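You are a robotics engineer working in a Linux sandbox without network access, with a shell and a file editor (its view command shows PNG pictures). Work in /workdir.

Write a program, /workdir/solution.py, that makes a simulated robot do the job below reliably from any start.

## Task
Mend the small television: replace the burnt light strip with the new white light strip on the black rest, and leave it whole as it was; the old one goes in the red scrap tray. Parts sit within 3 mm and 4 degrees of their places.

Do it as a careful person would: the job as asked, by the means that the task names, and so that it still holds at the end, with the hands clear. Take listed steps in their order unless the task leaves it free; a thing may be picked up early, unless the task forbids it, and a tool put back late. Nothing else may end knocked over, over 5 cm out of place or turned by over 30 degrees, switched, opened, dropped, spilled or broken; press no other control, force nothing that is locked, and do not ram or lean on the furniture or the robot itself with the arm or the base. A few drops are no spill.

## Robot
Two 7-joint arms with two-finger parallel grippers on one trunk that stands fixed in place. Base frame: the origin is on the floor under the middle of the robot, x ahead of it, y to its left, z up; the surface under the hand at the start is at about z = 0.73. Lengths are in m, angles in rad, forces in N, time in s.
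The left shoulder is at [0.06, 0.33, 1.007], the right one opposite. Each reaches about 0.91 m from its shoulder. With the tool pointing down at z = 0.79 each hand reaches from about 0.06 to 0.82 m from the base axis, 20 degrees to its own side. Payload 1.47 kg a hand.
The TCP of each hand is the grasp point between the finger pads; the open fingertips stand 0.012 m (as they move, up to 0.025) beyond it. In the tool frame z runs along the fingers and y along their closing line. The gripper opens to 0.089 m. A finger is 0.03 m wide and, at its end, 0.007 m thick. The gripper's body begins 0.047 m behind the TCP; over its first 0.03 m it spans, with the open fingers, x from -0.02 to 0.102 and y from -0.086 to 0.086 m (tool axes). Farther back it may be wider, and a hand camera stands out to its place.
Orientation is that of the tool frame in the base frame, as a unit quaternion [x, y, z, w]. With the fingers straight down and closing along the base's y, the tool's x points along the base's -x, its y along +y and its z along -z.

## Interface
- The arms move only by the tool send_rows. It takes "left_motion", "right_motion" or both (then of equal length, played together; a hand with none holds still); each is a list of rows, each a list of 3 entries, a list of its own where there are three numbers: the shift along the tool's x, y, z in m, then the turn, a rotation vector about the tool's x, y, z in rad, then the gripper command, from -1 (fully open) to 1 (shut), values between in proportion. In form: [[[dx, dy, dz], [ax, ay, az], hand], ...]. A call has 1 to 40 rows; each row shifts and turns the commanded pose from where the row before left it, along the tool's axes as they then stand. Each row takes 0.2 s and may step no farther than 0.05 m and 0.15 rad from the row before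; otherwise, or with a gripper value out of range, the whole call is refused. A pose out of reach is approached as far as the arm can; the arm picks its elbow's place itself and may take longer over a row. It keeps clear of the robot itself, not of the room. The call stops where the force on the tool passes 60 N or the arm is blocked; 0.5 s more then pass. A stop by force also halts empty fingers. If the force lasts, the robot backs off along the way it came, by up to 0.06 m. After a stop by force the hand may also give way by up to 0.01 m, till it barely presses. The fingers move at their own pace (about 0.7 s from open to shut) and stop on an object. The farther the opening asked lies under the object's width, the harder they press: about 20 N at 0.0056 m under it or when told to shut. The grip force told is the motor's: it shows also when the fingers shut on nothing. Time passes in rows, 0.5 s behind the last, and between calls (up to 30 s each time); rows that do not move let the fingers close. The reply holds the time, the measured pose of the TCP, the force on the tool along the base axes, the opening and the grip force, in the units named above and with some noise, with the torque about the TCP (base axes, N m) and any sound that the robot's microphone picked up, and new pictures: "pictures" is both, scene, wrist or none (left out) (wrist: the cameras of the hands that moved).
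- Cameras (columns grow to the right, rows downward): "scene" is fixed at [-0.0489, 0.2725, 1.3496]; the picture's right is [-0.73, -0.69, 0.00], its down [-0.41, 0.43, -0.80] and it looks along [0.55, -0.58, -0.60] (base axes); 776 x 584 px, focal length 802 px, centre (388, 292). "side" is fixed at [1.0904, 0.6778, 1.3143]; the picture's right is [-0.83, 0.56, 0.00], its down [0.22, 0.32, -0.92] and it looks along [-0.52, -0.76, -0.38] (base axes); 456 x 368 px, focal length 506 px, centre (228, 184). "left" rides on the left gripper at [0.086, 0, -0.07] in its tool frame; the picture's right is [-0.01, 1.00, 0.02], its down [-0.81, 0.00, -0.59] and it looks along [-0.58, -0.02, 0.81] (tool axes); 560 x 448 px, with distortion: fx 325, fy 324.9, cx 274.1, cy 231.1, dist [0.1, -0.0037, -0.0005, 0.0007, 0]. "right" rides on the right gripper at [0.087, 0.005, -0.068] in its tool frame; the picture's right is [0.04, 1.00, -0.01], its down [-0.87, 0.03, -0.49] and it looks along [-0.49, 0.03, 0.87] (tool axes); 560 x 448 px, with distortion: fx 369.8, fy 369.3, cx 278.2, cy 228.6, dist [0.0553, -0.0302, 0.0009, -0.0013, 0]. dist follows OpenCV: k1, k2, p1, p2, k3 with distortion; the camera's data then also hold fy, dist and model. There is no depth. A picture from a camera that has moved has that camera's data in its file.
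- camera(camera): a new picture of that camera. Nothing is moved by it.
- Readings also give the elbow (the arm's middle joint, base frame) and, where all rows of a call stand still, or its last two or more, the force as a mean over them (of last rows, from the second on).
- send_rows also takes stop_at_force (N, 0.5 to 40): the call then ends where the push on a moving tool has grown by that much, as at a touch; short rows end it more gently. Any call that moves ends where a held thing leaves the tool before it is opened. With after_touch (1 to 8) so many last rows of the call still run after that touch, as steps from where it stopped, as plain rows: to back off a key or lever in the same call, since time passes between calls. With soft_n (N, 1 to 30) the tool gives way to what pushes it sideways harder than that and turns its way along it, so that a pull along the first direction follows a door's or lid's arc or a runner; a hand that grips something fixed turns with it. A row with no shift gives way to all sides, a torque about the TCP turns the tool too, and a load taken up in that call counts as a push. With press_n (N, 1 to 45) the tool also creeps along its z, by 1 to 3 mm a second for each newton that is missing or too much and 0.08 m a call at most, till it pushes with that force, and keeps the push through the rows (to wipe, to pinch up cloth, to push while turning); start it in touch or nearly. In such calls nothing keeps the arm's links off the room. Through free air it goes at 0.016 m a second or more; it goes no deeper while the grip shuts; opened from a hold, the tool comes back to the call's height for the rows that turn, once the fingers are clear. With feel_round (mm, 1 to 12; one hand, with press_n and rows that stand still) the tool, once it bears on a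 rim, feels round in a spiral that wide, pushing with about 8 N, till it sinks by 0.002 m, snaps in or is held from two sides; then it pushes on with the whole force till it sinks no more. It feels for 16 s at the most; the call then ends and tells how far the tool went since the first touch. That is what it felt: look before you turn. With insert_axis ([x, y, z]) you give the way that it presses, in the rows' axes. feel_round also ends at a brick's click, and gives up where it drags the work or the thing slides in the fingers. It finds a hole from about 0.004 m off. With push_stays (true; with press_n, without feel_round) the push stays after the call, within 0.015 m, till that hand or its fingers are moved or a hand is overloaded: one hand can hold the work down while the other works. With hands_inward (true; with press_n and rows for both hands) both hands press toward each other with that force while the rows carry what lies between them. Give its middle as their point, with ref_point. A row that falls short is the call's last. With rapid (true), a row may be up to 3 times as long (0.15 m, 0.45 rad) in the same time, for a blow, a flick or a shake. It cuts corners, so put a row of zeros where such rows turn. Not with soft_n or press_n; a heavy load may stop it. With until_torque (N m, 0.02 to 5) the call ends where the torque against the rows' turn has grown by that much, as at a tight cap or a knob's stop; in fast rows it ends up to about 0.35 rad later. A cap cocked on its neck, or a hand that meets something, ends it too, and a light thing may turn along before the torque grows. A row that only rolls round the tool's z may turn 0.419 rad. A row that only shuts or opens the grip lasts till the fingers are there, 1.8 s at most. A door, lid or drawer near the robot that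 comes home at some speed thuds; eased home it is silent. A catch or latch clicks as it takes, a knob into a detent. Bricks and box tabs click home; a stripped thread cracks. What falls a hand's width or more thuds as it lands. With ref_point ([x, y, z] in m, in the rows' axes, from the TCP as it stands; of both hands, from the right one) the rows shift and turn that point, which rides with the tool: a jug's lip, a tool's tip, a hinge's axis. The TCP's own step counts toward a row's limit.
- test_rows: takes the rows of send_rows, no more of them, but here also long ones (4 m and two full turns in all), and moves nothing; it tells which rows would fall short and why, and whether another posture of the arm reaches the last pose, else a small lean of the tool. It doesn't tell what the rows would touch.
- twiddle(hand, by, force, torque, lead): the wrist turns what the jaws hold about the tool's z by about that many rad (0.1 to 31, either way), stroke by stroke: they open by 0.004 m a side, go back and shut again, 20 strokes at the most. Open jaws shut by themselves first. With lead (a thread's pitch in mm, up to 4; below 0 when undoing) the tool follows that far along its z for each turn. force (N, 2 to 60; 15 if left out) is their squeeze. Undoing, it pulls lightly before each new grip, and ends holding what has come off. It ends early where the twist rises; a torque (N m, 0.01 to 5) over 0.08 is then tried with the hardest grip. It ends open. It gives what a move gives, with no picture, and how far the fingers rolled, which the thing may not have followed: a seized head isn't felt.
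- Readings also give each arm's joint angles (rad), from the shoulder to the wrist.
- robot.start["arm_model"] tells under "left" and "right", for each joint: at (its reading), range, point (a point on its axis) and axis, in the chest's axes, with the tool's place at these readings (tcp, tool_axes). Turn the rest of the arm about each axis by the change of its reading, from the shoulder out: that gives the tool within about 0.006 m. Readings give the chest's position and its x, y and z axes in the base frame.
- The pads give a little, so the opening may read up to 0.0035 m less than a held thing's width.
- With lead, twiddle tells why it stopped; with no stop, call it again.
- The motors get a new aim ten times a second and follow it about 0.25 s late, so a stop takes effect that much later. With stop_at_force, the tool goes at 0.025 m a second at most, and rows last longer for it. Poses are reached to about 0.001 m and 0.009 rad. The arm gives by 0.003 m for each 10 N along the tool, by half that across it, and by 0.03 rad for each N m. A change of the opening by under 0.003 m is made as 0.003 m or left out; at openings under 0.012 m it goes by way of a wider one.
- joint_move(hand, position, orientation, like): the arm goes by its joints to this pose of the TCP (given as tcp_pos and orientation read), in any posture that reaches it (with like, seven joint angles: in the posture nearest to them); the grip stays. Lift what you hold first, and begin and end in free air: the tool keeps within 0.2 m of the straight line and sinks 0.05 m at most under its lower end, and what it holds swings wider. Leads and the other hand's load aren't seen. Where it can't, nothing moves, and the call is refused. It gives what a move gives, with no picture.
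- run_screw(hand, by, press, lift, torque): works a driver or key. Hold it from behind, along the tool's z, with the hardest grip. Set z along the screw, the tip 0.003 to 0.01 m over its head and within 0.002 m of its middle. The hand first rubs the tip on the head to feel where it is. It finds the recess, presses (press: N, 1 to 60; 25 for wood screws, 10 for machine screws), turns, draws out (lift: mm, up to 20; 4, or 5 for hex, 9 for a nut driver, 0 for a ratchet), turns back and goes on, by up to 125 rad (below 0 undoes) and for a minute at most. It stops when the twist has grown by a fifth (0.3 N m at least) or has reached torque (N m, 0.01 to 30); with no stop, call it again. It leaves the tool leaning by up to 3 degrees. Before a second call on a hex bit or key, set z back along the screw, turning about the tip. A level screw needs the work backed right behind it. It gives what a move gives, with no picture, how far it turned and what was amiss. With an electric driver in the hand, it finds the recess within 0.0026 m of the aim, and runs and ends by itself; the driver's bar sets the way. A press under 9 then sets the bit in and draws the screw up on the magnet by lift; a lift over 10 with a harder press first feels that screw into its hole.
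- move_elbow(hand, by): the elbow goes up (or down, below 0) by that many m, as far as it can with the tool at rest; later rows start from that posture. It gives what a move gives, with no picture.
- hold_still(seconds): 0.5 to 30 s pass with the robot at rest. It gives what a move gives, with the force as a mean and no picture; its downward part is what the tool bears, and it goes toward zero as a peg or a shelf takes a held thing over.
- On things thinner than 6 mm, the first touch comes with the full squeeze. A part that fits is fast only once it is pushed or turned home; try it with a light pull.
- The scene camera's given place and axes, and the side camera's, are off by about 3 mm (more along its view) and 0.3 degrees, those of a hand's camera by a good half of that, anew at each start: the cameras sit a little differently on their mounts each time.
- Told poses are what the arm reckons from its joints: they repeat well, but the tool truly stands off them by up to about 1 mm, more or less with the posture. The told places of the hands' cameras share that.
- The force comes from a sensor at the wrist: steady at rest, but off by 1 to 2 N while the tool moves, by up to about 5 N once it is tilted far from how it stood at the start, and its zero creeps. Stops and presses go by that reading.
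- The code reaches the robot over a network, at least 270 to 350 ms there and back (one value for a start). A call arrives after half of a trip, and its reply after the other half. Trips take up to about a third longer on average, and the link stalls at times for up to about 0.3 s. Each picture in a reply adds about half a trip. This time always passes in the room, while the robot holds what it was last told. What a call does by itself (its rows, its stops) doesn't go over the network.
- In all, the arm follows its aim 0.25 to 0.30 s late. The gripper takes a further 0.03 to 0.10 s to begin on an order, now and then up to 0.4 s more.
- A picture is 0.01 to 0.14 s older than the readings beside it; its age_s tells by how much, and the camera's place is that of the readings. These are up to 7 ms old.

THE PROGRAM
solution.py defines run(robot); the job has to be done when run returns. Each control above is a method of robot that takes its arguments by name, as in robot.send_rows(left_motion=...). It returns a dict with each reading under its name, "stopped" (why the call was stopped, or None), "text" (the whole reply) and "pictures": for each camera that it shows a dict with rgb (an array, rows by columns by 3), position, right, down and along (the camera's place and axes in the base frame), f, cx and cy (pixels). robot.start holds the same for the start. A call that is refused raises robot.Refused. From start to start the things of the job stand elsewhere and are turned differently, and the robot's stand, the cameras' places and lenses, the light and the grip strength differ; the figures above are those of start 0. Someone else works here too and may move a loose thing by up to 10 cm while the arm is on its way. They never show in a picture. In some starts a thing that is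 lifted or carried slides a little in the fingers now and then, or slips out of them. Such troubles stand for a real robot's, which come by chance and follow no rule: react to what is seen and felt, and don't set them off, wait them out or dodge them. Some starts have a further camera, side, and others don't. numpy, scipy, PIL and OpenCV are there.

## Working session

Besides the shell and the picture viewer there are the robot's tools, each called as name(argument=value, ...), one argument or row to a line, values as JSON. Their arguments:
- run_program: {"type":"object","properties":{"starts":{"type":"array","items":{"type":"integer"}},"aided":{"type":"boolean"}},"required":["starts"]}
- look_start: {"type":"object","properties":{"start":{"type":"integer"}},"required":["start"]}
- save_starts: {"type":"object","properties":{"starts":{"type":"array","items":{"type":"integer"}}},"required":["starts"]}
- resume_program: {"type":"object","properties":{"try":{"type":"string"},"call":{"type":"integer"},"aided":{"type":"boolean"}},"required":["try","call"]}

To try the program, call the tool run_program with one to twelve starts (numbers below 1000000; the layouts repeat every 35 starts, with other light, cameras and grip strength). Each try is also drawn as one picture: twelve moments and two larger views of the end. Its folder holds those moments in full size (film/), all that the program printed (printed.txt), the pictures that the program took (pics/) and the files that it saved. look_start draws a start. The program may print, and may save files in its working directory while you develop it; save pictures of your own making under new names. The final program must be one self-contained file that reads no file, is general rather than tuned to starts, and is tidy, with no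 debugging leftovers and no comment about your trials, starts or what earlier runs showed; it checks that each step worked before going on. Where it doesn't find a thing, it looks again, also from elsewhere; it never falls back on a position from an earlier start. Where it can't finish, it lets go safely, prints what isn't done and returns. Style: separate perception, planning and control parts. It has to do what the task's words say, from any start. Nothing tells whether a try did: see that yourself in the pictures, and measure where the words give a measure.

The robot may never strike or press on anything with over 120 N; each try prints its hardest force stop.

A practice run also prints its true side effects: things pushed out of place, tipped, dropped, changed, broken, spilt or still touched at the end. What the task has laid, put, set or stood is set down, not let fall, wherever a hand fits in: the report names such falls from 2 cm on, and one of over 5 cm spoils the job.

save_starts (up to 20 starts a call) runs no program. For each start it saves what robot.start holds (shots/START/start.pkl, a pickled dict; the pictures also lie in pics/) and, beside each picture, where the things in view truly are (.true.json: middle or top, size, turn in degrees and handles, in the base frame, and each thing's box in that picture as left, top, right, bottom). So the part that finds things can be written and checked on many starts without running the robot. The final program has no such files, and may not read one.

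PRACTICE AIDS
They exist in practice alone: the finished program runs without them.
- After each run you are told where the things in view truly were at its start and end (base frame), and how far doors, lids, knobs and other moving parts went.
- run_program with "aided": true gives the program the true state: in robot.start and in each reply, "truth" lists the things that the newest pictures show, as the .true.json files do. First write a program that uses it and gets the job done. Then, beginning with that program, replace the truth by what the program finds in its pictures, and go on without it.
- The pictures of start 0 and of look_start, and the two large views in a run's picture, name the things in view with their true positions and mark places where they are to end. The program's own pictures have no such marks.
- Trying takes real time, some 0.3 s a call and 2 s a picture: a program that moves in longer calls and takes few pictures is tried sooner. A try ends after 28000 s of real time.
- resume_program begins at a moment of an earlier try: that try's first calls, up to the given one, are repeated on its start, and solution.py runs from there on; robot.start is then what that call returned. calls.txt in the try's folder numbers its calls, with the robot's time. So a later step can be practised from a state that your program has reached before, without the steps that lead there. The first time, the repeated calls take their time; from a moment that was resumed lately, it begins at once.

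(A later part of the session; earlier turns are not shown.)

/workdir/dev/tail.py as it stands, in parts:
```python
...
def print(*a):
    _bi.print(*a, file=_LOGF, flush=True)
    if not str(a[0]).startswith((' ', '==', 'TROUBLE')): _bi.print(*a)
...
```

run_program(
  starts=[48,51,52,54,55,56,38,43],
  aided=true,
)

```text
start 48: the program ran to its end; ended at 922 s after 436 calls; force stops 0; side effects: none; picture: runs/042_start48/film.png
truly, at the start (base frame, m): small television case middle [0.523, 0.18, 0.754], turned -80.0 degrees; white light strip middle [0.353, 0.158, 0.747], turned -83.0 degrees; silver-framed screen middle [0.523, 0.18, 0.782], turned -80.0 degrees; scrap top [0.463, -0.139, 0.739], turned -90.0 degrees; red scrap tray middle [0.463, -0.139, 0.746], turned -90.0 degrees; black rest middle [0.371, 0.158, 0.74], turned -91.0 degrees; red valve middle [0.55, 0.678, 0.777], turned -97.0 degrees
truly, at the end (base frame, m): small television case middle [0.532, 0.177, 0.754], turned -81.0 degrees; white light strip middle [0.571, 0.182, 0.752], turned -81.0 degrees; silver-framed screen middle [0.532, 0.177, 0.782], turned -81.0 degrees; burnt light strip middle [0.462, -0.137, 0.743], turned -89.0 degrees; scrap top [0.463, -0.139, 0.739], turned -90.0 degrees; red scrap tray middle [0.463, -0.139, 0.746], turned -90.0 degrees; black rest middle [0.371, 0.158, 0.74], turned -91.0 degrees
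DROPS [9, 5]
DROP post 6 6
Couldn't pull the first post: the post isn't between the fingers.
DROP post 2 6
DROP tilted
Couldn't press on the first post: the post isn't between the fingers.
Couldn't press on the first post: it doesn't click.
Couldn't press on the first post: no hand can get at the post.
END call 436 t922 cpu 83

start 51: the program ran to its end; ended at 727 s after 342 calls; force stops 0; side effects: none; picture: runs/042_start51/film.png
truly, at the start (base frame, m): small television case middle [0.628, -0.162, 0.743], turned -108.0 degrees; white light strip middle [0.423, -0.071, 0.737], turned 82.0 degrees; silver-framed screen middle [0.628, -0.162, 0.771], turned -108.0 degrees; scrap top [0.372, -0.337, 0.728], turned -102.0 degrees; red scrap tray middle [0.372, -0.337, 0.735], turned -102.0 degrees; black rest middle [0.441, -0.075, 0.73], turned -87.0 degrees
truly, at the end (base frame, m): small television case middle [0.61, -0.135, 0.743], turned -116.0 degrees; white light strip middle [0.644, -0.153, 0.741], turned 64.0 degrees; silver-framed screen middle [0.61, -0.135, 0.771], turned -116.0 degrees; burnt light strip middle [0.373, -0.338, 0.733], turned -103.0 degrees; scrap top [0.373, -0.337, 0.728], turned -102.0 degrees; red scrap tray middle [0.373, -0.337, 0.735], turned -102.0 degrees; black rest middle [0.441, -0.075, 0.73], turned -87.0 degrees
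DROPS [10, 9]
Couldn't take off the screen: the screen isn't between the fingers.
Couldn't take off the screen: the screen isn't between the fingers.
DROP post 6 6
Couldn't press on the first post: the post isn't between the fingers.
DROP post 5 6
Couldn't press on the second post: the post isn't between the fingers.
END call 342 t727 cpu 88

start 52: the program ran to its end; ended at 1201 s after 445 calls; force stops 0; side effects: none; picture: runs/042_start52/film.png
truly, at the start (base frame, m): small television case middle [0.692, -0.104, 0.758], turned -98.0 degrees; white light strip middle [0.522, 0.042, 0.753], turned 71.0 degrees; silver-framed screen middle [0.692, -0.104, 0.785], turned -98.0 degrees; scrap top [0.477, -0.319, 0.743], turned -98.0 degrees; black rest middle [0.533, 0.019, 0.745], turned -98.0 degrees; red scrap tray middle [0.477, -0.319, 0.75], turned -98.0 degrees
truly, at the end (base frame, m): small television case middle [0.692, -0.103, 0.758], turned -98.0 degrees; white light strip middle [0.73, -0.108, 0.755], turned 82.0 degrees; white light strip middle [0.654, -0.097, 0.755], turned -98.0 degrees; white diffuser panel middle [0.734, 0.212, 0.776], turned -24.0 degrees; silver-framed screen middle [0.737, 0.213, 0.753], turned -24.0 degrees; blue support post middle [0.736, -0.064, 0.762], turned -98.0 degrees; blue support post middle [0.683, -0.183, 0.76], turned -99.0 degrees; blue support post middle [0.661, -0.053, 0.762], turned -98.0 degrees; blue support post middle [0.648, -0.142, 0.762], turned -98.0 degrees; burnt light strip middle [0.477, -0.319, 0.747], turned -98.0 degrees; scrap top [0.477, -0.318, 0.743], turned -98.0 degrees; red scrap tray middle [0.477, -0.318, 0.75], turned -98.0 degrees
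DROPS [5, 6]
DROP post 6 6
Couldn't pull the first post: the post isn't between the fingers.
DROP post 5 6
Couldn't pull the second post: the post isn't between the fingers.
Couldn't press on the second post: it doesn't click.
Couldn't press on the second post: it doesn't click.
Couldn't press on the second post: it doesn't click.
Couldn't press on the second post: it doesn't click.
Couldn't press on the second post: it doesn't click.
Not done: press on the second post; put back the diffuser; put back the screen; click the screen home
END call 445 t1201 cpu 40

start 54: the program ran to its end; ended at 593 s after 300 calls; force stops 0; side effects: none; picture: runs/042_start54/film.png
truly, at the start (base frame, m): small television case middle [0.678, 0.132, 0.759], turned -72.0 degrees; white light strip middle [0.464, 0.151, 0.756], turned 112.0 degrees; silver-framed screen middle [0.678, 0.132, 0.787], turned -72.0 degrees; scrap top [0.566, -0.189, 0.743], turned -83.0 degrees; black rest middle [0.48, 0.151, 0.745], turned -64.0 degrees; red scrap tray middle [0.566, -0.189, 0.751], turned -83.0 degrees
truly, at the end (base frame, m): small television case middle [0.678, 0.133, 0.759], turned -72.0 degrees; white light strip middle [0.642, 0.121, 0.756], turned 108.0 degrees; silver-framed screen middle [0.678, 0.133, 0.787], turned -72.0 degrees; burnt light strip middle [0.567, -0.191, 0.748], turned -83.0 degrees; scrap top [0.566, -0.189, 0.743], turned -83.0 degrees; red scrap tray middle [0.566, -0.189, 0.751], turned -83.0 degrees; black rest middle [0.48, 0.151, 0.745], turned -64.0 degrees
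DROPS [10, 6]
DROP post 6 6
DROP tilted
Couldn't pull the second post: the post isn't between the fingers.
DROP post 2 6
Couldn't press on the second post: the post isn't between the fingers.
Couldn't put back the screen: the screen isn't between the fingers.
END call 300 t593 cpu 52

start 55: the program ran to its end; ended at 316 s after 114 calls; force stops 0; side effects: none; picture: runs/042_start55/film.png
truly, at the start (base frame, m): small television case middle [0.572, -0.089, 0.757], turned -85.0 degrees; white light strip middle [0.41, 0.044, 0.755], turned 90.0 degrees; silver-framed screen middle [0.572, -0.089, 0.784], turned -85.0 degrees; scrap top [0.388, -0.213, 0.743], turned -87.0 degrees; red scrap tray middle [0.388, -0.213, 0.749], turned -87.0 degrees; black rest middle [0.407, 0.057, 0.744], turned -91.0 degrees
truly, at the end (base frame, m): small television case middle [0.543, 0.21, 0.757], turned -85.0 degrees; white light strip middle [0.41, 0.044, 0.755], turned 90.0 degrees; silver-framed screen middle [0.543, 0.21, 0.784], turned -85.0 degrees; scrap top [0.388, -0.213, 0.743], turned -87.0 degrees; red scrap tray middle [0.388, -0.213, 0.749], turned -87.0 degrees; red valve middle [0.663, 0.519, 0.779], turned -108.0 degrees
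DROPS [6, 10]
Couldn't take off the screen: something lies where the screen is to go.
Couldn't take off the screen: something lies where the screen is to go.
Couldn't take off the screen: something lies where the screen is to go.
Couldn't take off the screen: something lies where the screen is to go.
Couldn't take off the screen: something lies where the screen is to go.
Not done: take off the screen; take off the diffuser; tell which strip is burnt; pull the first post; pull the second post; put the burnt strip in the scrap tray; fit the new strip; press on the first post; press on the second post; put back the diffuser; put back the screen; click the screen home
END call 114 t315 cpu 147

start 56: the program ran to its end; ended at 307 s after 130 calls; force stops 0; side effects: none; picture: runs/042_start56/film.png
truly, at the start (base frame, m): small television case middle [0.653, -0.002, 0.756], turned -96.0 degrees; white light strip middle [0.469, 0.059, 0.754], turned 107.0 degrees; silver-framed screen middle [0.653, -0.002, 0.782], turned -96.0 degrees; scrap top [0.477, -0.29, 0.741], turned -103.0 degrees; red scrap tray middle [0.477, -0.29, 0.748], turned -103.0 degrees; black rest middle [0.48, 0.057, 0.744], turned -75.0 degrees
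truly, at the end (base frame, m): small television case middle [0.652, -0.003, 0.756], turned -96.0 degrees; white light strip middle [0.469, 0.059, 0.754], turned 107.0 degrees; white light strip middle [0.616, 0.001, 0.753], turned -96.0 degrees; white diffuser panel middle [0.624, 0.242, 0.773], turned -170.0 degrees; silver-framed screen middle [0.625, 0.241, 0.751], turned -170.0 degrees; blue support post middle [0.66, 0.073, 0.758], turned -96.0 degrees; blue support post middle [0.62, 0.044, 0.759], turned -96.0 degrees; burnt light strip middle [0.688, -0.007, 0.753], turned -96.0 degrees; scrap top [0.477, -0.29, 0.741], turned -103.0 degrees; red scrap tray middle [0.477, -0.29, 0.748], turned -103.0 degrees
Couldn't find the television: it can't be measured from here.
DROPS [6, 10]
DROP post 4 6
DROP tilted
Couldn't pull the second post: the post isn't between the fingers.
Couldn't pull the second post: no hand can stand the post up again.
Couldn't pull the second post: no hand can stand the post up again.
Couldn't pull the second post: no hand can stand the post up again.
Couldn't pull the second post: no hand can stand the post up again.
Not done: pull the second post; put the burnt strip in the scrap tray; fit the new strip; press on the first post; press on the second post; put back the diffuser; put back the screen; click the screen home
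END call 130 t307 cpu 44

start 38: the program ran to its end; ended at 319 s after 147 calls; force stops 0; side effects: none; picture: runs/042_start38/film.png
truly, at the start (base frame, m): small television case middle [0.585, 0.028, 0.748], turned -82.0 degrees; white light strip middle [0.355, 0.228, 0.744], turned 90.0 degrees; silver-framed screen middle [0.585, 0.028, 0.778], turned -82.0 degrees; scrap top [0.416, -0.174, 0.732], turned -77.0 degrees; black rest middle [0.361, 0.239, 0.733], turned -79.0 degrees; red scrap tray middle [0.416, -0.174, 0.739], turned -77.0 degrees
truly, at the end (base frame, m): small television case middle [0.585, 0.028, 0.748], turned -82.0 degrees; white light strip middle [0.626, 0.034, 0.746], turned -82.0 degrees; white light strip middle [0.355, 0.228, 0.744], turned 90.0 degrees; white diffuser panel middle [0.541, 0.331, 0.768], turned -82.0 degrees; silver-framed screen middle [0.542, 0.333, 0.743], turned -82.0 degrees; blue support post middle [0.619, 0.082, 0.752], turned -82.0 degrees; blue support post middle [0.633, -0.014, 0.752], turned -82.0 degrees; blue support post middle [0.572, 0.113, 0.75], turned -82.0 degrees; blue support post middle [0.618, -0.014, 0.748], turned 14.0 degrees; burnt light strip middle [0.545, 0.022, 0.746], turned -82.0 degrees; scrap top [0.416, -0.174, 0.732], turned -77.0 degrees; red scrap tray middle [0.416, -0.174, 0.739], turned -77.0 degrees; black rest middle [0.361, 0.239, 0.733], turned -79.0 degrees
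DROPS [10, 6]
DROP post 4 6
DROP tilted
Couldn't pull the second post: the post is nowhere to be seen.
Couldn't pull the second post: the post is nowhere to be seen.
Couldn't pull the second post: the post is nowhere to be seen.
Couldn't pull the second post: the post is nowhere to be seen.
Couldn't pull the second post: no hand can get at the post.
Not done: pull the second post; put the burnt strip in the scrap tray; fit the new strip; press on the first post; press on the second post; put back the diffuser; put back the screen; click the screen home
END call 147 t319 cpu 33

start 43: the program ran to its end; ended at 402 s after 200 calls; force stops 0; side effects: none; picture: runs/042_start43/film.png
truly, at the start (base frame, m): small television case middle [0.584, 0.114, 0.752], turned -73.0 degrees; white light strip middle [0.383, 0.106, 0.75], turned 95.0 degrees; silver-framed screen middle [0.584, 0.114, 0.778], turned -73.0 degrees; scrap top [0.455, -0.116, 0.738], turned -73.0 degrees; black rest middle [0.384, 0.116, 0.74], turned -87.0 degrees; red scrap tray middle [0.455, -0.116, 0.745], turned -73.0 degrees; backlight leaflet middle [0.812, 0.184, 0.867], turned -76.0 degrees; red valve middle [0.598, 0.623, 0.774], turned -98.0 degrees
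truly, at the end (base frame, m): small television case middle [0.582, 0.119, 0.752], turned -74.0 degrees; white light strip middle [0.616, 0.129, 0.75], turned -74.0 degrees; white light strip middle [0.547, 0.11, 0.75], turned 106.0 degrees; white diffuser panel middle [0.498, 0.388, 0.769], turned -73.0 degrees; silver-framed screen middle [0.499, 0.389, 0.748], turned -73.0 degrees; blue support post middle [0.604, 0.17, 0.756], turned -74.0 degrees; blue support post middle [0.627, 0.089, 0.756], turned -74.0 degrees; blue support post middle [0.577, 0.191, 0.752], turned -98.0 degrees; blue support post middle [0.608, 0.045, 0.754], turned -74.0 degrees; burnt light strip middle [0.456, -0.117, 0.743], turned -73.0 degrees; scrap top [0.455, -0.116, 0.738], turned -73.0 degrees; red scrap tray middle [0.455, -0.116, 0.745], turned -73.0 degrees; black rest middle [0.384, 0.116, 0.74], turned -87.0 degrees; red valve middle [0.598, 0.623, 0.774], turned -98.0 degrees
DROPS [6, 9]
DROP post 2 5
Couldn't pull the second post: the post isn't between the fingers.
DROP post 3 5
Couldn't press on the first post: the post isn't between the fingers.
Couldn't press on the first post: no hand can stand the post up again.
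Couldn't press on the first post: no hand can stand the post up again.
Couldn't press on the first post: no hand can stand the post up again.
Couldn't press on the first post: no hand can stand the post up again.
Not done: press on the first post; press on the second post; put back the diffuser; put back the screen; click the screen home
END call 200 t401 cpu 39
```

```bash
cd /workdir && grep -H leant runs/042*/log.txt | cut -c1-200; sed -n '/== step 2/,/TROUBLE/p' runs/042_start55/log.txt | cut -c1-170 | head -75
```

```text
== step 2 take off the screen: call 5 t11 cpu 14
  6 send_ l2 t23 p[0.3803, 0.0927, 1.0832] F[-0.56, 0.06, -0.19] w0.0000 q3=-0.20 q7=-2.46 
  7 joint l t26 p[0.4853, 0.1488, 0.881] F[-1.0, 0.4, 0.1] w0.0000 q3=0.01 q7=-0.70 
  8 send_ l1 t27 p[0.486, 0.1489, 0.8546] F[-1.0, 0.9, 0.6] w0.0000 q3=0.01 q7=-0.77 
  9 send_ r2 t29 p[0.4851, -0.1875, 1.2037] F[0.3, 0.52, 0.24] w0.0348 q3=0.02 q7=-0.79 
  10 joint r t33 p[0.4879, -0.0023, 0.8841] F[-0.3, 0.2, 0.3] w0.0348 q3=-0.01 q7=2.13 
  11 send_ r1 t34 p[0.4881, -0.002, 0.8763] F[0.1, 0.1, 0.1] w0.0348 q3=-0.01 q7=2.13 
  12 look right
     saw screen [ 0.5713 -0.0893  0.7978] [ 5.3 -0.3  0.4] size 0.9657 n116 0.91 moved [ 0.6  2.7 -0.6] ERR [-0.8 -0.3 -0.2] 0.3
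  13 send_ r2 t36 p[0.4884, -0.0, 0.8343] F[0.2, 0.3, 0.4] w0.0348 q3=-0.01 q7=2.12 
  14 send_ r16 t40 p[0.4882, 0.0005, 0.814] F[0.2, 0.4, 1.0] w0.0352 q3=-0.01 q7=2.12 ['touch']
  15 send_ r1 t42 p[0.4885, 0.0005, 0.8151] F[0.3, 0.4, 0.6] w0.0348 q3=-0.01 q7=2.12 
  16 send_ r2 t43 p[0.4885, 0.0005, 0.8151] F[0.12, 0.25, 0.58] w0.0132 q3=-0.01 q7=2.12 
  17 send_ l1 t44 p[0.4859, 0.1513, 0.8559] F[-1.0, 0.5, 0.5] w0.0000 q3=0.01 q7=-0.75 
  18 send_ l7 t47 p[0.4937, 0.0601, 0.7737] F[-0.6, 0.5, -0.1] w0.0000 q3=0.14 q7=-0.92 
  19 send_ l14 t49 p[0.4937, 0.0537, 0.7744] F[-1.2, 1.2, 0.5] w0.0000 q3=0.14 q7=-0.91 ['touch']
  20 send_ l7 t52 p[0.4937, 0.0531, 0.7738] F[-1.34, 2.29, -0.18] w0.0000 q3=0.14 q7=-0.91 
          r p[0.4886, 0.0017, 0.8203] F[0.0, -1.34, -2.73] w0.0132
  21 send_ l8 t54 p[0.4937, 0.0596, 0.7741] F[-0.99, 0.68, 0.28] w0.0000 q3=0.14 q7=-0.91 
          r p[0.4884, 0.0007, 0.8187] F[-0.1, 0.13, -3.63] w0.0132
  22 send_ l7 t56 p[0.4849, 0.1515, 0.8554] F[-0.7, 1.1, -0.2] w0.0000 q3=0.02 q7=-0.75 
  23 send_ r26 t59 p[0.489, 0.0009, 0.8153] F[-0.3, -0.3, 0.2] w0.0132 q3=-0.01 q7=2.11 ['touch']
     short screen 27.1
  24 send_ r2 t60 p[0.4883, 0.0001, 0.8154] F[0.16, -0.27, 0.48] w0.0348 q3=-0.01 q7=2.11 
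  25 send_ r3 t62 p[0.488, 0.0004, 0.8758] F[0.2, 0.2, 0.1] w0.0348 q3=-0.01 q7=2.12 
  26 send_ r3 t72 p[0.4973, -0.0958, 0.8739] F[0.1, 0.2, 0.1] w0.0348 q3=-0.07 q7=1.94 
  27 look right
     saw screen [ 0.5718 -0.0881  0.7979] [ 5.4 -0.2 -0.1] size 0.9657 n133 0.89 moved [0.6 1.1 1.7] ERR [-0.2 -0.2 -0.1] 0.4
  28 send_ r2 t74 p[0.4981, -0.0948, 0.8337] F[0.0, 0.3, 0.5] w0.0348 q3=-0.06 q7=1.95 
  29 send_ r16 t78 p[0.4981, -0.095, 0.814] F[-0.7, 0.4, 1.2] w0.0348 q3=-0.06 q7=1.94 ['touch']
  30 send_ r1 t80 p[0.4983, -0.0952, 0.815] F[-0.3, -0.2, 0.5] w0.0348 q3=-0.06 q7=1.94 
  31 send_ r2 t81 p[0.4982, -0.0949, 0.8151] F[-0.52, 0.06, 0.43] w0.0132 q3=-0.07 q7=1.95 
  32 send_ r5 t83 p[0.4971, -0.0955, 0.817] F[-0.61, -0.06, -3.58] w0.0132 q3=-0.07 q7=1.96 
  33 send_ r5 t85 p[0.4971, -0.0955, 0.8201] F[0.27, -0.15, -4.57] w0.0132 q3=-0.07 q7=1.96 
  34 send_ r5 t87 p[0.4968, -0.0948, 0.8244] F[0.33, -0.02, -4.39] w0.0137 q3=-0.07 q7=1.97 
  35 send_ r5 t89 p[0.4974, -0.0954, 0.8275] F[-0.26, 0.12, -4.42] w0.0137 q3=-0.07 q7=1.97 
  36 send_ r5 t91 p[0.497, -0.0955, 0.8308] F[-0.15, 0.11, -4.2] w0.0137 q3=-0.07 q7=1.97 
  37 send_ r5 t93 p[0.4965, -0.0957, 0.8332] F[0.19, 0.12, -4.45] w0.0139 q3=-0.07 q7=1.97 
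  38 send_ r5 t95 p[0.4965, -0.0959, 0.8364] F[0.29, -0.04, -4.06] w0.0139 q3=-0.07 q7=1.97 
  39 send_ r5 t96 p[0.4973, -0.0961, 0.8393] F[0.14, 0.47, -4.04] w0.0139 q3=-0.07 q7=1.97 
DROPS [6, 10]
  40 send_ l1 t98 p[0.484, 0.1509, 0.8805] F[-0.6, 1.1, 0.2] w0.0000 q3=0.01 q7=-0.68 
  41 joint l t101 p[0.5857, 0.4915, 0.9396] F[0.2, -0.2, -0.4] w0.0000 q3=0.00 q7=-1.58 
  42 send_ r17 t105 p[0.4709, 0.2022, 0.8214] F[-0.3, 0.4, -2.2] w0.0132 q3=0.03 q7=2.40 
  43 send_ r1 t106 p[0.47, 0.202, 0.8208] F[0.4, 0.2, -2.7] w0.0132 q3=0.03 q7=2.41 
  44 send_ r29 t108 p[0.4697, 0.2026, 0.8191] F[-0.2, 0.3, -1.4] w0.0132 q3=0.03 q7=2.41 ['touch']
     short screen 33.9
TROUBLE take off the screen -> something lies where the screen is to go
== step 2 take off the screen: call 50 t120 cpu 25
  51 joint r t123 p[0.6169, -0.0954, 1.0039] F[0.1, 0.2, 0.4] w0.0348 q3=0.05 q7=0.41 
  52 look right
     MISSED diffuser [ 0.5718 -0.0876  0.7863] [ 4.7 -0.   0.4] size 0.9657 n43 0.10 moved [-0.   0.7 -1.5] 
     MISSED diffuser [ 0.6373 -0.0501  0.7557] [ 5.9 -1.4  4.9] size 0.9657 n89 0.35 moved [ -0.5   4.8 -10.6] 
  53 joint r t132 p[0.4694, 0.2027, 0.8832] F[-0.1, 0.5, -0.1] w0.0348 q3=0.02 q7=-0.74 
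  54 send_ r1 t133 p[0.47, 0.2022, 0.8791] F[-0.1, 0.2, 0.6] w0.0348 q3=0.02 q7=-0.74 
  55 look right
     saw screen [0.5437 0.2075 0.7989] [ 5.3 -0.3 -0. ] size 0.9657 n140 1.00 moved [-0.  -1.6 -2.4] ERR [ 0.6 -1.5  0.9] 0.3
  56 send_ r2 t135 p[0.4695, 0.2006, 0.8348] F[-0.2, 0.3, 0.7] w0.0348 q3=0.03 q7=-0.74 
  57 send_ r16 t139 p[0.4698, 0.2007, 0.8137] F[0.1, 0.1, 1.0] w0.0348 q3=0.03 q7=-0.73 ['touch']
  58 send_ r1 t141 p[0.4699, 0.2009, 0.8148] F[0.1, 0.2, 0.3] w0.0348 q3=0.03 q7=-0.74 
  59 send_ r2 t142 p[0.4699, 0.2009, 0.8148] F[0.85, -0.01, 0.34] w0.0132 q3=0.03 q7=-0.74 
  60 send_ r1 t143 p[0.4693, 0.2032, 0.8148] F[-0.5, -1.0, 1.3] w0.0132 q3=0.03 q7=-0.73 
  61 send_ r24 t145 p[0.4698, 0.2035, 0.8148] F[0.2, 0.4, 1.3] w0.0132 q3=0.03 q7=-0.73 ['touch']
     short screen 29.3
TROUBLE take off the screen -> something lies where the screen is to go
== step 2 take off the screen: call 66 t154 cpu 33
  67 send_ r10 t157 p[0.6162, -0.0957, 1.0041] F[0.1, 0.6, 0.3] w0.0348 q3=0.10 q7=0.42 
  68 look right
     MISSED diffuser [ 0.5728 -0.0886  0.7844] [ 5.2 -0.5  0.6] size 0.9657 n36 0.08 moved [ 0.9 -0.3 -3.4] 
     MISSED diffuser [ 0.6369 -0.0491  0.7566] [ 5.8 -1.6  5.7] size 0.9657 n51 0.27 moved [-0.1 -0.8  0.2] 
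  69 joint r t177 p[0.4697, 0.2036, 0.8841] F[0.3, 0.2, 0.5] w0.0348 q3=0.03 q7=-0.74 
  70 send_ r1 t178 p[0.4695, 0.2027, 0.875] F[0.2, 0.2, 0.5] w0.0348 q3=0.03 q7=-0.74 
  71 look right
     saw screen [0.5435 0.2116 0.799 ] [ 5.1 -0.8 -0.1] size 0.9657 n132 1.00 moved [0.  1.6 2.2] ERR [0.3 0.6 1. ] 0.1
  72 send_ r2 t180 p[0.4701, 0.205, 0.836] F[0.2, 0.1, 0.1] w0.0348 q3=0.03 q7=-0.74 
```

```bash
cd /workdir && sed -n '/== step 2/,/== step 3/p' runs/042_start51/log.txt | cut -c1-150 | sed -E 's/ q3=.{4,5} q7=[-0-9.]+//' | sed -n '9,125p'
```

```text
  12 send_ r2 t37 p[0.5852, -0.044, 0.8268] F[0.4, 0.0, 0.1] w0.0365 
  13 send_ r16 t41 p[0.5857, -0.044, 0.8023] F[0.5, -0.1, 0.2] w0.0365 
  14 send_ r2 t43 p[0.5859, -0.0441, 0.8027] F[0.52, -0.06, 0.61] w0.0141 
  15 send_ l1 t44 p[0.6443, 0.0955, 0.8411] F[-0.1, -0.2, -0.6] w0.0000 
  16 send_ l7 t46 p[0.615, 0.0085, 0.76] F[-0.2, 0.0, -0.5] w0.0000 
  17 send_ l14 t48 p[0.6142, 0.0061, 0.7606] F[-0.2, 1.0, -0.5] w0.0000 ['touch']
  18 send_ l7 t51 p[0.6135, 0.0048, 0.7606] F[-0.21, 0.12, -0.57] w0.0000 ['heard: pop']
          r p[0.5865, -0.0441, 0.8081] F[0.04, -3.17, -1.37] w0.0141
  19 send_ l8 t53 p[0.6153, 0.0085, 0.7605] F[-0.28, -0.17, -0.43] w0.0000 
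          r p[0.5864, -0.0441, 0.8076] F[-0.08, 0.09, -2.24] w0.0141
  20 send_ l7 t56 p[0.6437, 0.0955, 0.8417] F[-0.7, 0.0, -0.8] w0.0000 
  21 send_ r25 t58 p[0.5863, -0.0437, 0.804] F[-0.4, 0.0, 0.9] w0.0141 ['touch']
     short screen 27.2
  22 send_ r2 t59 p[0.5862, -0.044, 0.8038] F[-0.07, -0.12, 0.12] w0.0355 
  23 send_ r3 t60 p[0.586, -0.044, 0.8639] F[0.0, 0.1, 0.0] w0.0355 
  24 send_ r1 t69 p[0.5865, -0.0442, 0.8735] F[0.0, 0.1, 0.0] w0.0355 
  25 joint r t71 p[0.5971, -0.4515, 0.9294] F[0.0, 0.0, 0.2] w0.0355 
  26 send_ l2 t73 p[0.6434, 0.0955, 0.8845] F[-0.2, 0.0, -0.9] w0.0000 
  27 send_ l2 t74 p[0.6433, 0.0952, 0.8844] F[-0.18, -0.07, -0.69] w0.0360 
  28 joint l t78 p[0.5533, -0.1397, 0.8732] F[-0.2, 0.1, -0.3] w0.0360 
  29 send_ l1 t79 p[0.5532, -0.1403, 0.8644] F[0.0, 0.1, -0.1] w0.0360 
  30 look left
     saw screen [ 0.6288 -0.1626  0.7906] [-18.6  -0.2   0.5] size 1.0042 n98 1.00 moved [2.1 2.1 4.5] ERR [ 0.8 -0.5  4.1] 0.4
  31 send_ l2 t81 p[0.5559, -0.1374, 0.8253] F[-0.2, -0.1, -0.2] w0.0360 
  32 send_ l16 t85 p[0.5561, -0.1382, 0.8041] F[-0.4, 0.3, 0.4] w0.0360 ['touch']
  33 send_ l1 t86 p[0.5562, -0.1381, 0.8059] F[0.0, 0.1, -0.5] w0.0360 
  34 send_ l2 t88 p[0.5558, -0.138, 0.8059] F[-0.53, 0.14, -0.27] w0.0141 
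  35 send_ l5 t90 p[0.5548, -0.1374, 0.8078] F[0.42, -0.69, -3.12] w0.0141 
  36 send_ l5 t92 p[0.5548, -0.1382, 0.8101] F[-0.09, 0.16, -3.27] w0.0141 
  37 send_ l5 t94 p[0.5553, -0.1381, 0.8136] F[-0.09, -0.07, -3.3] w0.0141 
  38 send_ l5 t95 p[0.5557, -0.1378, 0.8163] F[1.46, -0.92, -3.86] w0.0141 
  39 send_ l5 t97 p[0.5559, -0.1386, 0.8191] F[1.9, -0.1, -3.85] w0.0141 
  40 send_ l5 t99 p[0.5571, -0.1391, 0.8228] F[0.26, -0.18, -3.34] w0.0144 
  41 send_ l5 t101 p[0.5578, -0.1389, 0.8257] F[2.12, -1.22, -3.74] w0.0144 
  42 send_ l5 t103 p[0.5581, -0.1397, 0.8287] F[1.29, -0.19, -3.54] w0.0144 
DROPS [10, 9]
  43 send_ l25 t105 p[0.5568, -0.0734, 0.8536] F[-0.4, -0.3, 0.1] w0.0000 ['stopped in row 8 (left hand): the held thing left the tool
  44 send_ l2 t107 p[0.557, -0.073, 0.8534] F[-0.14, -0.14, -0.27] w0.0360 
  45 send_ l3 t108 p[0.5568, -0.0733, 0.9137] F[-0.2, 0.2, -0.4] w0.0360 
  46 joint l t111 p[0.5163, -0.08, 1.0249] F[-0.5, -0.1, -0.4] w0.0360 
  47 look left
     saw screen [ 0.62   -0.1346  0.7983] [-26.3  -7.1  -0.1] size 1.0042 n252 1.00 moved [-0. -0.  0.] ERR [-1.7 -0.8  4.9] -0.3
  48 send_ l2 t116 p[0.462, -0.0755, 0.9952] F[-0.1, 0.1, -0.2] w0.0360 
  49 look left
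     saw screen [ 0.6194 -0.1351  0.7979] [-26.3  -6.9  -0.1] size 1.0042 n270 1.00 moved [-0.  0.  0.] ERR [-2.2 -1.3  4.5] -0.3
TROUBLE take off the screen -> the screen isn't between the fingers
Couldn't take off the screen: the screen isn't between the fingers.
  50 joint l t123 p[0.3593, 0.3413, 1.069] F[0.0, -0.1, -0.2] w0.0360 
  51 joint r t126 p[0.3474, -0.2417, 1.0692] F[0.0, 0.0, 0.3] w0.0355 
== step 2 take off the screen: call 51 t126 cpu 29
  52 joint r t128 p[0.4441, -0.0972, 1.0466] F[-0.2, -0.1, 0.1] w0.0355 
  53 look right
     MISSED diffuser [ 0.629  -0.1625  0.7795] [-18.5  -0.   -0. ] size 1.0042 n0 0.00 moved [0. 0. 0.] ERR [ 16.  -33.5   4.9] 8.5
     MISSED diffuser [ 0.7024 -0.1326  0.765 ] [-14.8  13.8  -1.3] size 1.0042 n55 0.10 moved [-0.2 -0.1  0.2] ERR [91.4 -4.3 -9.2] 12.2
  54 joint r t140 p[0.5524, -0.1024, 0.8844] F[0.4, 0.6, -0.1] w0.0355 
  55 look right
     MISSED screen [ 0.6195 -0.1372  0.7959] [-26.4  -7.7   0.5] size 1.0042 n72 0.62 moved [ 0.1 -2.1 -2.1] ERR [-2.2 -3.2  2.4] -0.4
     saw screen [ 0.6185 -0.1429  0.8183] [-26.1  -3.5  -5.2] size 1.0042 n86 0.83 moved [-0.2 -0.4  0. ] ERR [ -2.8 -10.7  24.8] -0.1
  56 send_ r1 t145 p[0.5511, -0.1087, 0.9002] F[0.4, -0.1, -0.3] w0.0355 
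  57 look right
     saw screen [ 0.6161 -0.1474  0.8274] [-26.2  -3.7  -7. ] size 1.0042 n87 0.67 moved [-2.4 -4.6  9.1] ERR [ -5.5 -15.6  34. ] -0.2
  58 send_ r1 t148 p[0.5489, -0.1113, 0.91] F[0.1, 0.2, 0.2] w0.0355 
  59 look right
     saw screen [ 0.6139 -0.1524  0.8332] [-26.1  -4.   -7.4] size 1.0042 n85 0.67 moved [-2.3 -5.   5.8] ERR [ -7.9 -20.6  39.8] -0.1
  60 send_ r2 t151 p[0.5465, -0.1166, 0.8733] F[0.0, 0.2, 0.3] w0.0355 
  61 send_ r16 t155 p[0.5465, -0.1162, 0.849] F[-0.2, 0.1, 0.4] w0.0355 
  62 send_ r2 t156 p[0.5465, -0.1162, 0.8491] F[-0.17, 0.03, 0.4] w0.0000 
  63 send_ r2 t158 p[0.5465, -0.1162, 0.8491] F[-0.13, 0.07, 0.44] w0.0360 
  64 send_ r3 t159 p[0.5465, -0.1161, 0.9096] F[-0.1, 0.2, 0.3] w0.0360 
  65 joint r t162 p[0.5283, -0.0726, 1.0457] F[-0.7, -0.4, -0.1] w0.0360 
  66 look right
     saw screen [ 0.6211 -0.1331  0.7978] [-26.3  -7.1   0.1] size 1.0042 n152 0.90 moved [-0.  0. -0.] ERR [-0.5  0.7  4.3] -0.3
  67 send_ r4 t168 p[0.5343, -0.101, 0.9382] F[-0.4, -0.4, 0.0] w0.0360 
  68 look right
     saw screen [ 0.6207 -0.1335  0.7959] [-26.4  -6.9   0.2] size 1.0042 n239 0.91 moved [ 0. -0. -0.] ERR [-0.8  0.3  2.5] -0.4
TROUBLE take off the screen -> the screen isn't between the fingers
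Couldn't take off the screen: the screen isn't between the fingers.
  69 joint r t174 p[0.3472, -0.2413, 1.0692] F[0.1, 0.0, 0.1] w0.0360 
== step 2 take off the screen: call 69 t174 cpu 50
  70 joint r t177 p[0.4442, -0.097, 1.0464] F[0.1, -0.6, 0.0] w0.0360 
  71 look right
     MISSED diffuser [ 0.629  -0.1625  0.7795] [-18.5  -0.   -0. ] size 1.0042 n0 0.00 moved [0. 0. 0.] ERR [ 16.  -33.5   4.9] 8.5
     MISSED diffuser [ 0.7064 -0.1495  0.784 ] [-4.7  2.6 10.1] size 1.0042 n41 0.11 moved [ 0.2 -0.3 -0.5] ERR [ 93.9 -19.1   9.6] 22.3
  72 joint r t188 p[0.554, -0.1011, 0.8828] F[0.0, -0.1, 0.0] w0.0360 
  73 look right
     saw screen [ 0.6182 -0.1372  0.7973] [-27.   -7.7  -0.3] size 1.0042 n80 0.70 moved [-2.5 -3.7  1.4] ERR [-3.6 -3.3  3.9] -1.0
  74 send_ r2 t190 p[0.5526, -0.1037, 0.843] F[0.2, 0.1, 1.0] w0.0360 
  75 send_ r17 t194 p[0.5529, -0.1039, 0.8195] F[0.3, -0.1, 0.6] w0.0360 ['touch']
  76 send_ r1 t196 p[0.5526, -0.104, 0.8209] F[0.2, -0.1, 0.2] w0.0360 
  77 send_ r2 t197 p[0.5528, -0.1038, 0.8207] F[0.39, 0.34, 0.26] w0.0141 
  78 send_ r5 t199 p[0.5522, -0.1035, 0.8229] F[0.4, 0.95, -2.36] w0.0141 
  79 send_ r5 t201 p[0.552, -0.1033, 0.8264] F[0.48, 0.64, -2.86] w0.0141 
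  80 send_ r5 t203 p[0.5526, -0.103, 0.8292] F[0.41, 0.18, -3.05] w0.0141 
  81 send_ r5 t205 p[0.553, -0.1027, 0.8323] F[0.18, 0.23, -2.88] w0.0141 
  82 send_ r5 t206 p[0.5528, -0.1022, 0.8362] F[0.16, 0.21, -2.97] w0.0141 
  83 send_ r5 t208 p[0.5525, -0.1025, 0.8394] F[0.09, -0.12, -2.9] w0.0141 
  84 send_ r5 t210 p[0.5529, -0.1023, 0.8423] F[0.09, 0.2, -3.03] w0.0141 
  85 send_ r5 t212 p[0.5533, -0.102, 0.8455] F[-0.13, 0.17, -3.05] w0.0141 
  86 send_ r22 t217 p[0.6419, 0.0365, 0.8136] F[1.0, 0.6, -2.7] w0.0144 
  87 send_ r1 t219 p[0.6421, 0.0365, 0.8123] F[0.0, 0.0, -2.9] w0.0144 
  88 send_ r29 t226 p[0.6426, 0.0371, 0.7731] F[0.3, -0.2, 0.3] w0.0141 ['touch']
     short screen -2.7
  89 send_ r2 t227 p[0.6426, 0.0377, 0.7731] F[0.4, 0.82, 0.1] w0.0352 
  90 send_ r3 t229 p[0.6419, 0.037, 0.8323] F[-0.2, 0.3, -0.1] w0.0355 
  91 look right
     saw screen [0.6699 0.1097 0.7563] [70.9 -1.6  0.2] size 1.0042 n120 1.00 moved [ 2.4  0.4 -2.1] ERR [ 5.7 -2.7  2.8] -0.1
== step 3 take off the diffuser: call 91 t229 cpu 59
```

```bash
cd /workdir && python - <<'E'
import glob,re
for d in sorted(glob.glob('runs/0[34][0-9]_*')):
    if d[5:8]<'039': continue
    try: t=open(d+'/log.txt').read()
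    except: continue
    if '== step 2' not in t: continue
    a=t[t.index('== step 2'):]; a=a[:a.find('== step',10)]
    rows=re.findall(r'send_ ([lr])5 .*F\[(\S+), (\S+), (\S+)\] w(\S+)',a)
    rows=[r for r in rows if 0.01<float(r[4])<0.02]
    sh=re.findall(r'short screen (\S+)',a)
    tilt=''
    if '== step 12' in t:
        b=t[t.index('== step 12'):]
        m=re.findall(r'saw screen \[\s*\S+\s+\S+\s+(\S+)\s*\] \[\s*\S+\s+(\S+)\s+(\S+)\s*\]',b)
        tilt=m[1][1:] if len(m)>1 else ''
    print(d[5:].replace('start',''),'pop' if 'pop' in a else 'NOPOP',rows[0][0] if rows else '','Fx',' '.join('%.1f'%float(r[1]) for r in rows),'| Fz',' '.join('%.1f'%-float(r[3]) for r in rows[::2]),'| dw %.1f'%(1000*(float(rows[-1][4])-float(rows[0][4]))) if rows else '',sh[1:],tilt)
E
```

```text
039_11 pop l Fx 3.6 5.6 6.3 8.6 10.7 11.1 5.7 0.2 0.1 0.1 0.2 0.2 0.1 0.1 0.2 | Fz 5.5 7.5 9.2 0.4 1.7 1.6 1.7 1.7 | dw 0.0 ['-0.6'] ('0.4', '-0.1')
039_12 pop l Fx 0.4 1.2 0.1 0.2 0.1 0.1 0.1 0.2 | Fz 1.9 2.2 2.1 2.0 | dw 0.6 ['-1.0'] ('-1.', '-0.3')
039_15 pop l Fx 6.5 4.7 6.0 7.3 8.3 10.1 11.6 12.7 6.7 -0.1 -0.1 -0.1 -0.0 -0.1 -0.2 -0.1 -0.1 | Fz 10.1 7.3 7.5 8.7 -0.1 1.6 1.7 1.8 1.8 | dw 0.0 ['0.6'] 
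039_18 pop l Fx 1.8 -0.1 0.0 -0.1 -0.3 -0.1 -0.1 -0.0 -0.1 -0.1 | Fz 9.4 1.6 1.5 1.6 1.5 | dw 0.0 ['-0.3'] ('0.3', '-0.6')
039_19 pop l Fx 0.3 0.1 0.2 0.2 0.2 0.1 0.1 0.2 | Fz 2.6 2.6 2.5 2.6 | dw 0.0 ['-0.8'] ('0.', '-0.')
039_20 pop l Fx 0.3 0.3 0.0 0.2 0.1 0.2 0.2 0.2 | Fz 2.3 2.5 2.5 2.5 | dw 0.0 ['2.6'] ('0.8', '-0.5')
039_21 pop l Fx 2.2 0.8 -0.1 -0.1 -0.2 -0.2 0.1 0.1 0.0 0.1 | Fz 8.4 2.0 2.0 1.9 1.8 | dw 0.0 ['-0.7'] ('0.3', '0.1')
039_22 pop l Fx -0.2 -0.2 -0.1 -0.2 -0.2 -0.1 -0.0 0.1 | Fz 1.5 1.5 1.4 1.4 | dw 0.0 ['2.4'] ('-0.9', '-0.5')
039_23 pop r Fx 1.6 -0.1 0.0 -0.0 -0.1 0.3 0.1 0.2 | Fz 3.9 3.9 4.0 4.0 | dw 0.0 ['2.5'] ('-1.7', '0.1')
039_24 pop l Fx 7.0 8.7 4.2 0.1 -0.0 0.1 0.1 0.0 0.1 0.2 0.1 | Fz 11.0 1.3 2.7 2.8 2.9 2.8 | dw 0.0 ['-0.5'] ('0.3', '-0.3')
039_25 pop l Fx -0.3 0.1 0.1 -0.2 0.2 -0.1 0.2 0.0 | Fz 3.4 3.5 3.5 3.6 | dw 0.0 ['2.6'] ('0.4', '-0.4')
039_26 pop l Fx 0.3 1.1 0.2 0.6 0.6 0.3 -0.3 -0.2 -0.5 0.0 -0.2 -0.3 -0.1 -0.1 -0.3 | Fz 6.3 7.4 8.6 1.1 2.1 2.0 2.2 1.9 | dw 0.0 ['-0.3'] ('0.1', '0.')
040_15 pop l Fx 7.0 9.3 6.6 7.9 9.1 10.2 11.7 12.8 14.3 14.7 7.6 0.0 0.0 -0.2 -0.1 -0.2 -0.1 -0.1 -0.0 | Fz 10.3 8.9 7.9 7.7 8.7 -1.2 1.6 1.7 1.7 1.8 | dw 0.0 ['0.6'] ('0.3', '0.9')
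040_18 pop l Fx 1.5 -0.2 -0.1 -0.1 -0.1 -0.0 -0.1 -0.1 0.1 -0.1 | Fz 9.2 1.6 1.8 1.4 1.3 | dw 0.0 ['-0.5'] ('0.6', '0.1')
040_25 pop l Fx 0.9 0.2 0.1 0.2 0.0 0.2 -0.0 0.2 | Fz 3.3 3.5 3.5 3.5 | dw 0.0 ['-0.5'] ('0.4', '0.3')
040_27 pop l Fx 0.3 -0.2 0.7 -0.1 0.5 -2.0 -0.2 -0.3 -0.2 -0.2 -0.3 -0.1 -0.3 -0.5 | Fz 4.7 5.6 7.4 2.5 2.6 2.5 2.6 | dw 0.0 ['1.5'] ('-0.6', '-0.7')
040_28 pop l Fx 0.4 0.3 0.3 0.4 0.4 0.4 0.3 0.4 | Fz 1.5 1.4 1.6 1.6 | dw 0.0 ['1.0'] ('0.7', '0.2')
040_29 pop l Fx -0.1 | Fz 1.9 | dw 0.0 [] 
040_30 pop r Fx 0.3 1.0 1.2 1.6 0.0 0.1 0.1 0.1 | Fz 1.4 2.3 2.2 2.2 | dw 0.0 [] ('-2.5', '-0.1')
040_31 pop l Fx 3.5 5.5 7.0 8.9 5.4 0.3 0.0 0.1 0.2 0.1 0.1 0.0 -0.1 | Fz 6.2 8.4 1.2 2.4 2.4 2.4 2.5 | dw 0.0 ['-6.0'] 
040_32 pop r Fx -0.0 0.0 0.0 0.2 0.1 0.1 0.2 0.2 | Fz 2.9 3.0 2.8 2.9 | dw 0.0 ['-1.3'] ('0.5', '-0.5')
040_33 pop l Fx 0.9 -0.0 0.1 -0.1 -0.0 0.0 -0.0 -0.1 | Fz 3.1 3.1 3.1 3.1 | dw 0.0 ['-3.0'] ('-1.9', '-0.2')
040_34 pop l Fx 0.2 -0.3 1.1 0.9 -0.1 -0.3 -0.5 -0.4 | Fz 2.7 3.3 3.0 2.9 | dw 0.0 ['-0.6'] ('-2.4', '-0.3')
040_4321 pop l Fx 0.1 -0.1 -0.1 -0.1 -0.1 -0.0 -0.2 -0.1 | Fz 2.8 3.1 2.9 3.1 | dw 0.0 ['-1.5'] ('0.5', '-0.2')
041_29 NOPOP l Fx -0.4 0.1 0.0 -0.1 | Fz 3.4 6.3 | dw 0.0 ['29.9'] ('0.4', '-0.6')
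041_31 pop l Fx 0.5 0.4 -0.7 0.2 -0.5 -0.4 -0.6 0.1 0.1 0.3 0.2 -0.0 0.1 0.2 0.2 0.2 | Fz 7.0 5.8 7.7 8.7 2.4 2.4 2.2 2.5 | dw 0.0 ['-0.4'] 
041_36 pop r Fx 0.1 -0.1 -0.1 -0.2 0.0 -0.0 -0.0 -0.0 | Fz 2.4 2.5 2.5 2.6 | dw 0.0 ['-1.7'] 
041_37 pop l Fx 1.9 1.6 1.0 1.6 1.7 2.1 2.4 2.4 3.5 0.1 0.1 -0.1 0.0 0.0 -0.1 0.1 0.0 | Fz 6.6 4.7 5.3 6.0 2.1 3.9 3.8 3.7 3.8 | dw 0.0 [] ('-2.7', '-0.')
041_38 pop l Fx 4.2 5.2 6.8 3.6 0.1 0.0 0.0 0.1 0.3 0.2 0.1 0.1 | Fz 7.9 9.2 1.2 1.4 1.3 1.2 | dw 0.0 [] ('-1.3', '-0.2')
041_39 pop l Fx 0.5 -0.4 -0.2 -0.1 -0.1 -0.1 -0.2 0.1 0.4 0.0 | Fz 5.6 0.6 0.4 0.6 0.6 | dw 0.0 [] ('-0.1', '-4.6')
041_40 pop l Fx 3.5 -0.1 -0.1 0.1 -0.1 0.0 0.3 0.1 0.3 | Fz 3.0 1.7 1.7 1.9 2.2 | dw 0.0 [] 
041_41 pop l Fx -0.2 -0.2 -0.4 -0.4 -0.2 -0.3 -0.3 -0.3 | Fz 2.7 2.8 2.7 2.6 | dw 0.0 [] ('17.', '0.1')
041_42 pop r Fx 0.1 0.0 -0.0 -0.1 0.0 -0.2 -0.1 -0.0 | Fz 2.4 2.5 2.4 2.6 | dw 0.0 [] ('-0.7', '-0.5')
041_43 pop l Fx 0.4 0.6 -0.2 -1.0 0.1 -1.0 -0.8 -0.6 -4.2 -0.0 -0.1 -0.0 0.1 -0.0 -0.1 -0.0 -0.1 | Fz 7.5 6.4 7.8 8.7 4.3 2.1 2.1 2.2 2.2 | dw 0.0 ['-0.4'] 
041_45 pop l Fx 7.5 2.6 -0.3 -0.2 -0.2 -0.2 -0.2 -0.1 -0.2 -0.1 | Fz 11.7 3.1 3.3 3.2 3.3 | dw 0.0 ['-0.7'] ('7.4', '-5.5')
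041_46 pop l Fx 0.3 -0.2 -0.1 0.1 -0.0 -0.2 -0.3 0.0 -0.1 | Fz 3.2 2.7 2.6 2.5 2.9 | dw 0.0 ['-1.3'] 
042_38 pop l Fx 0.2 0.0 -0.0 0.1 0.2 -0.1 0.1 0.3 | Fz 1.5 1.6 1.6 1.3 | dw 0.0 ['-0.2'] 
042_43 pop l Fx 0.7 0.1 0.6 0.0 0.5 -0.4 -0.1 0.3 -0.2 -0.2 -0.2 -0.1 -0.7 -0.1 -0.1 -0.0 -0.0 | Fz 7.1 7.6 8.9 10.5 -1.7 2.2 2.5 2.2 2.2 | dw 0.0 ['-0.8'] 
042_48 pop l Fx 0.2 0.1 0.4 0.2 0.2 0.3 0.2 0.3 | Fz 3.1 3.1 3.0 3.1 | dw 0.0 ['2.1'] ('0.4', '-0.6')
042_51 pop l Fx 0.4 -0.1 -0.1 1.5 1.9 0.3 2.1 1.3 | Fz 3.1 3.3 3.9 3.7 | dw 0.3 [] ('-0.6', '-0.5')
042_52 pop l Fx 0.7 -0.6 -0.4 -0.4 -0.4 -0.3 -0.4 -0.4 | Fz 3.0 3.0 2.9 2.9 | dw 0.0 ['-1.9'] 
042_54 pop l Fx -0.1 -0.1 0.1 0.1 0.2 -0.1 -0.0 -0.0 | Fz 1.9 2.1 2.0 1.9 | dw 0.0 ['0.6'] ('0.1', '0.')
042_55 NOPOP r Fx -0.6 0.3 0.3 -0.3 -0.1 0.2 0.3 0.1 | Fz 3.6 4.4 4.2 4.1 | dw 0.7 ['33.9', '33.7'] 
042_56 pop l Fx 1.6 0.4 0.4 0.1 -0.1 -0.3 0.1 0.1 0.2 0.1 | Fz 6.8 2.3 2.1 2.3 2.1 | dw 0.0 ['0.3'] 
```

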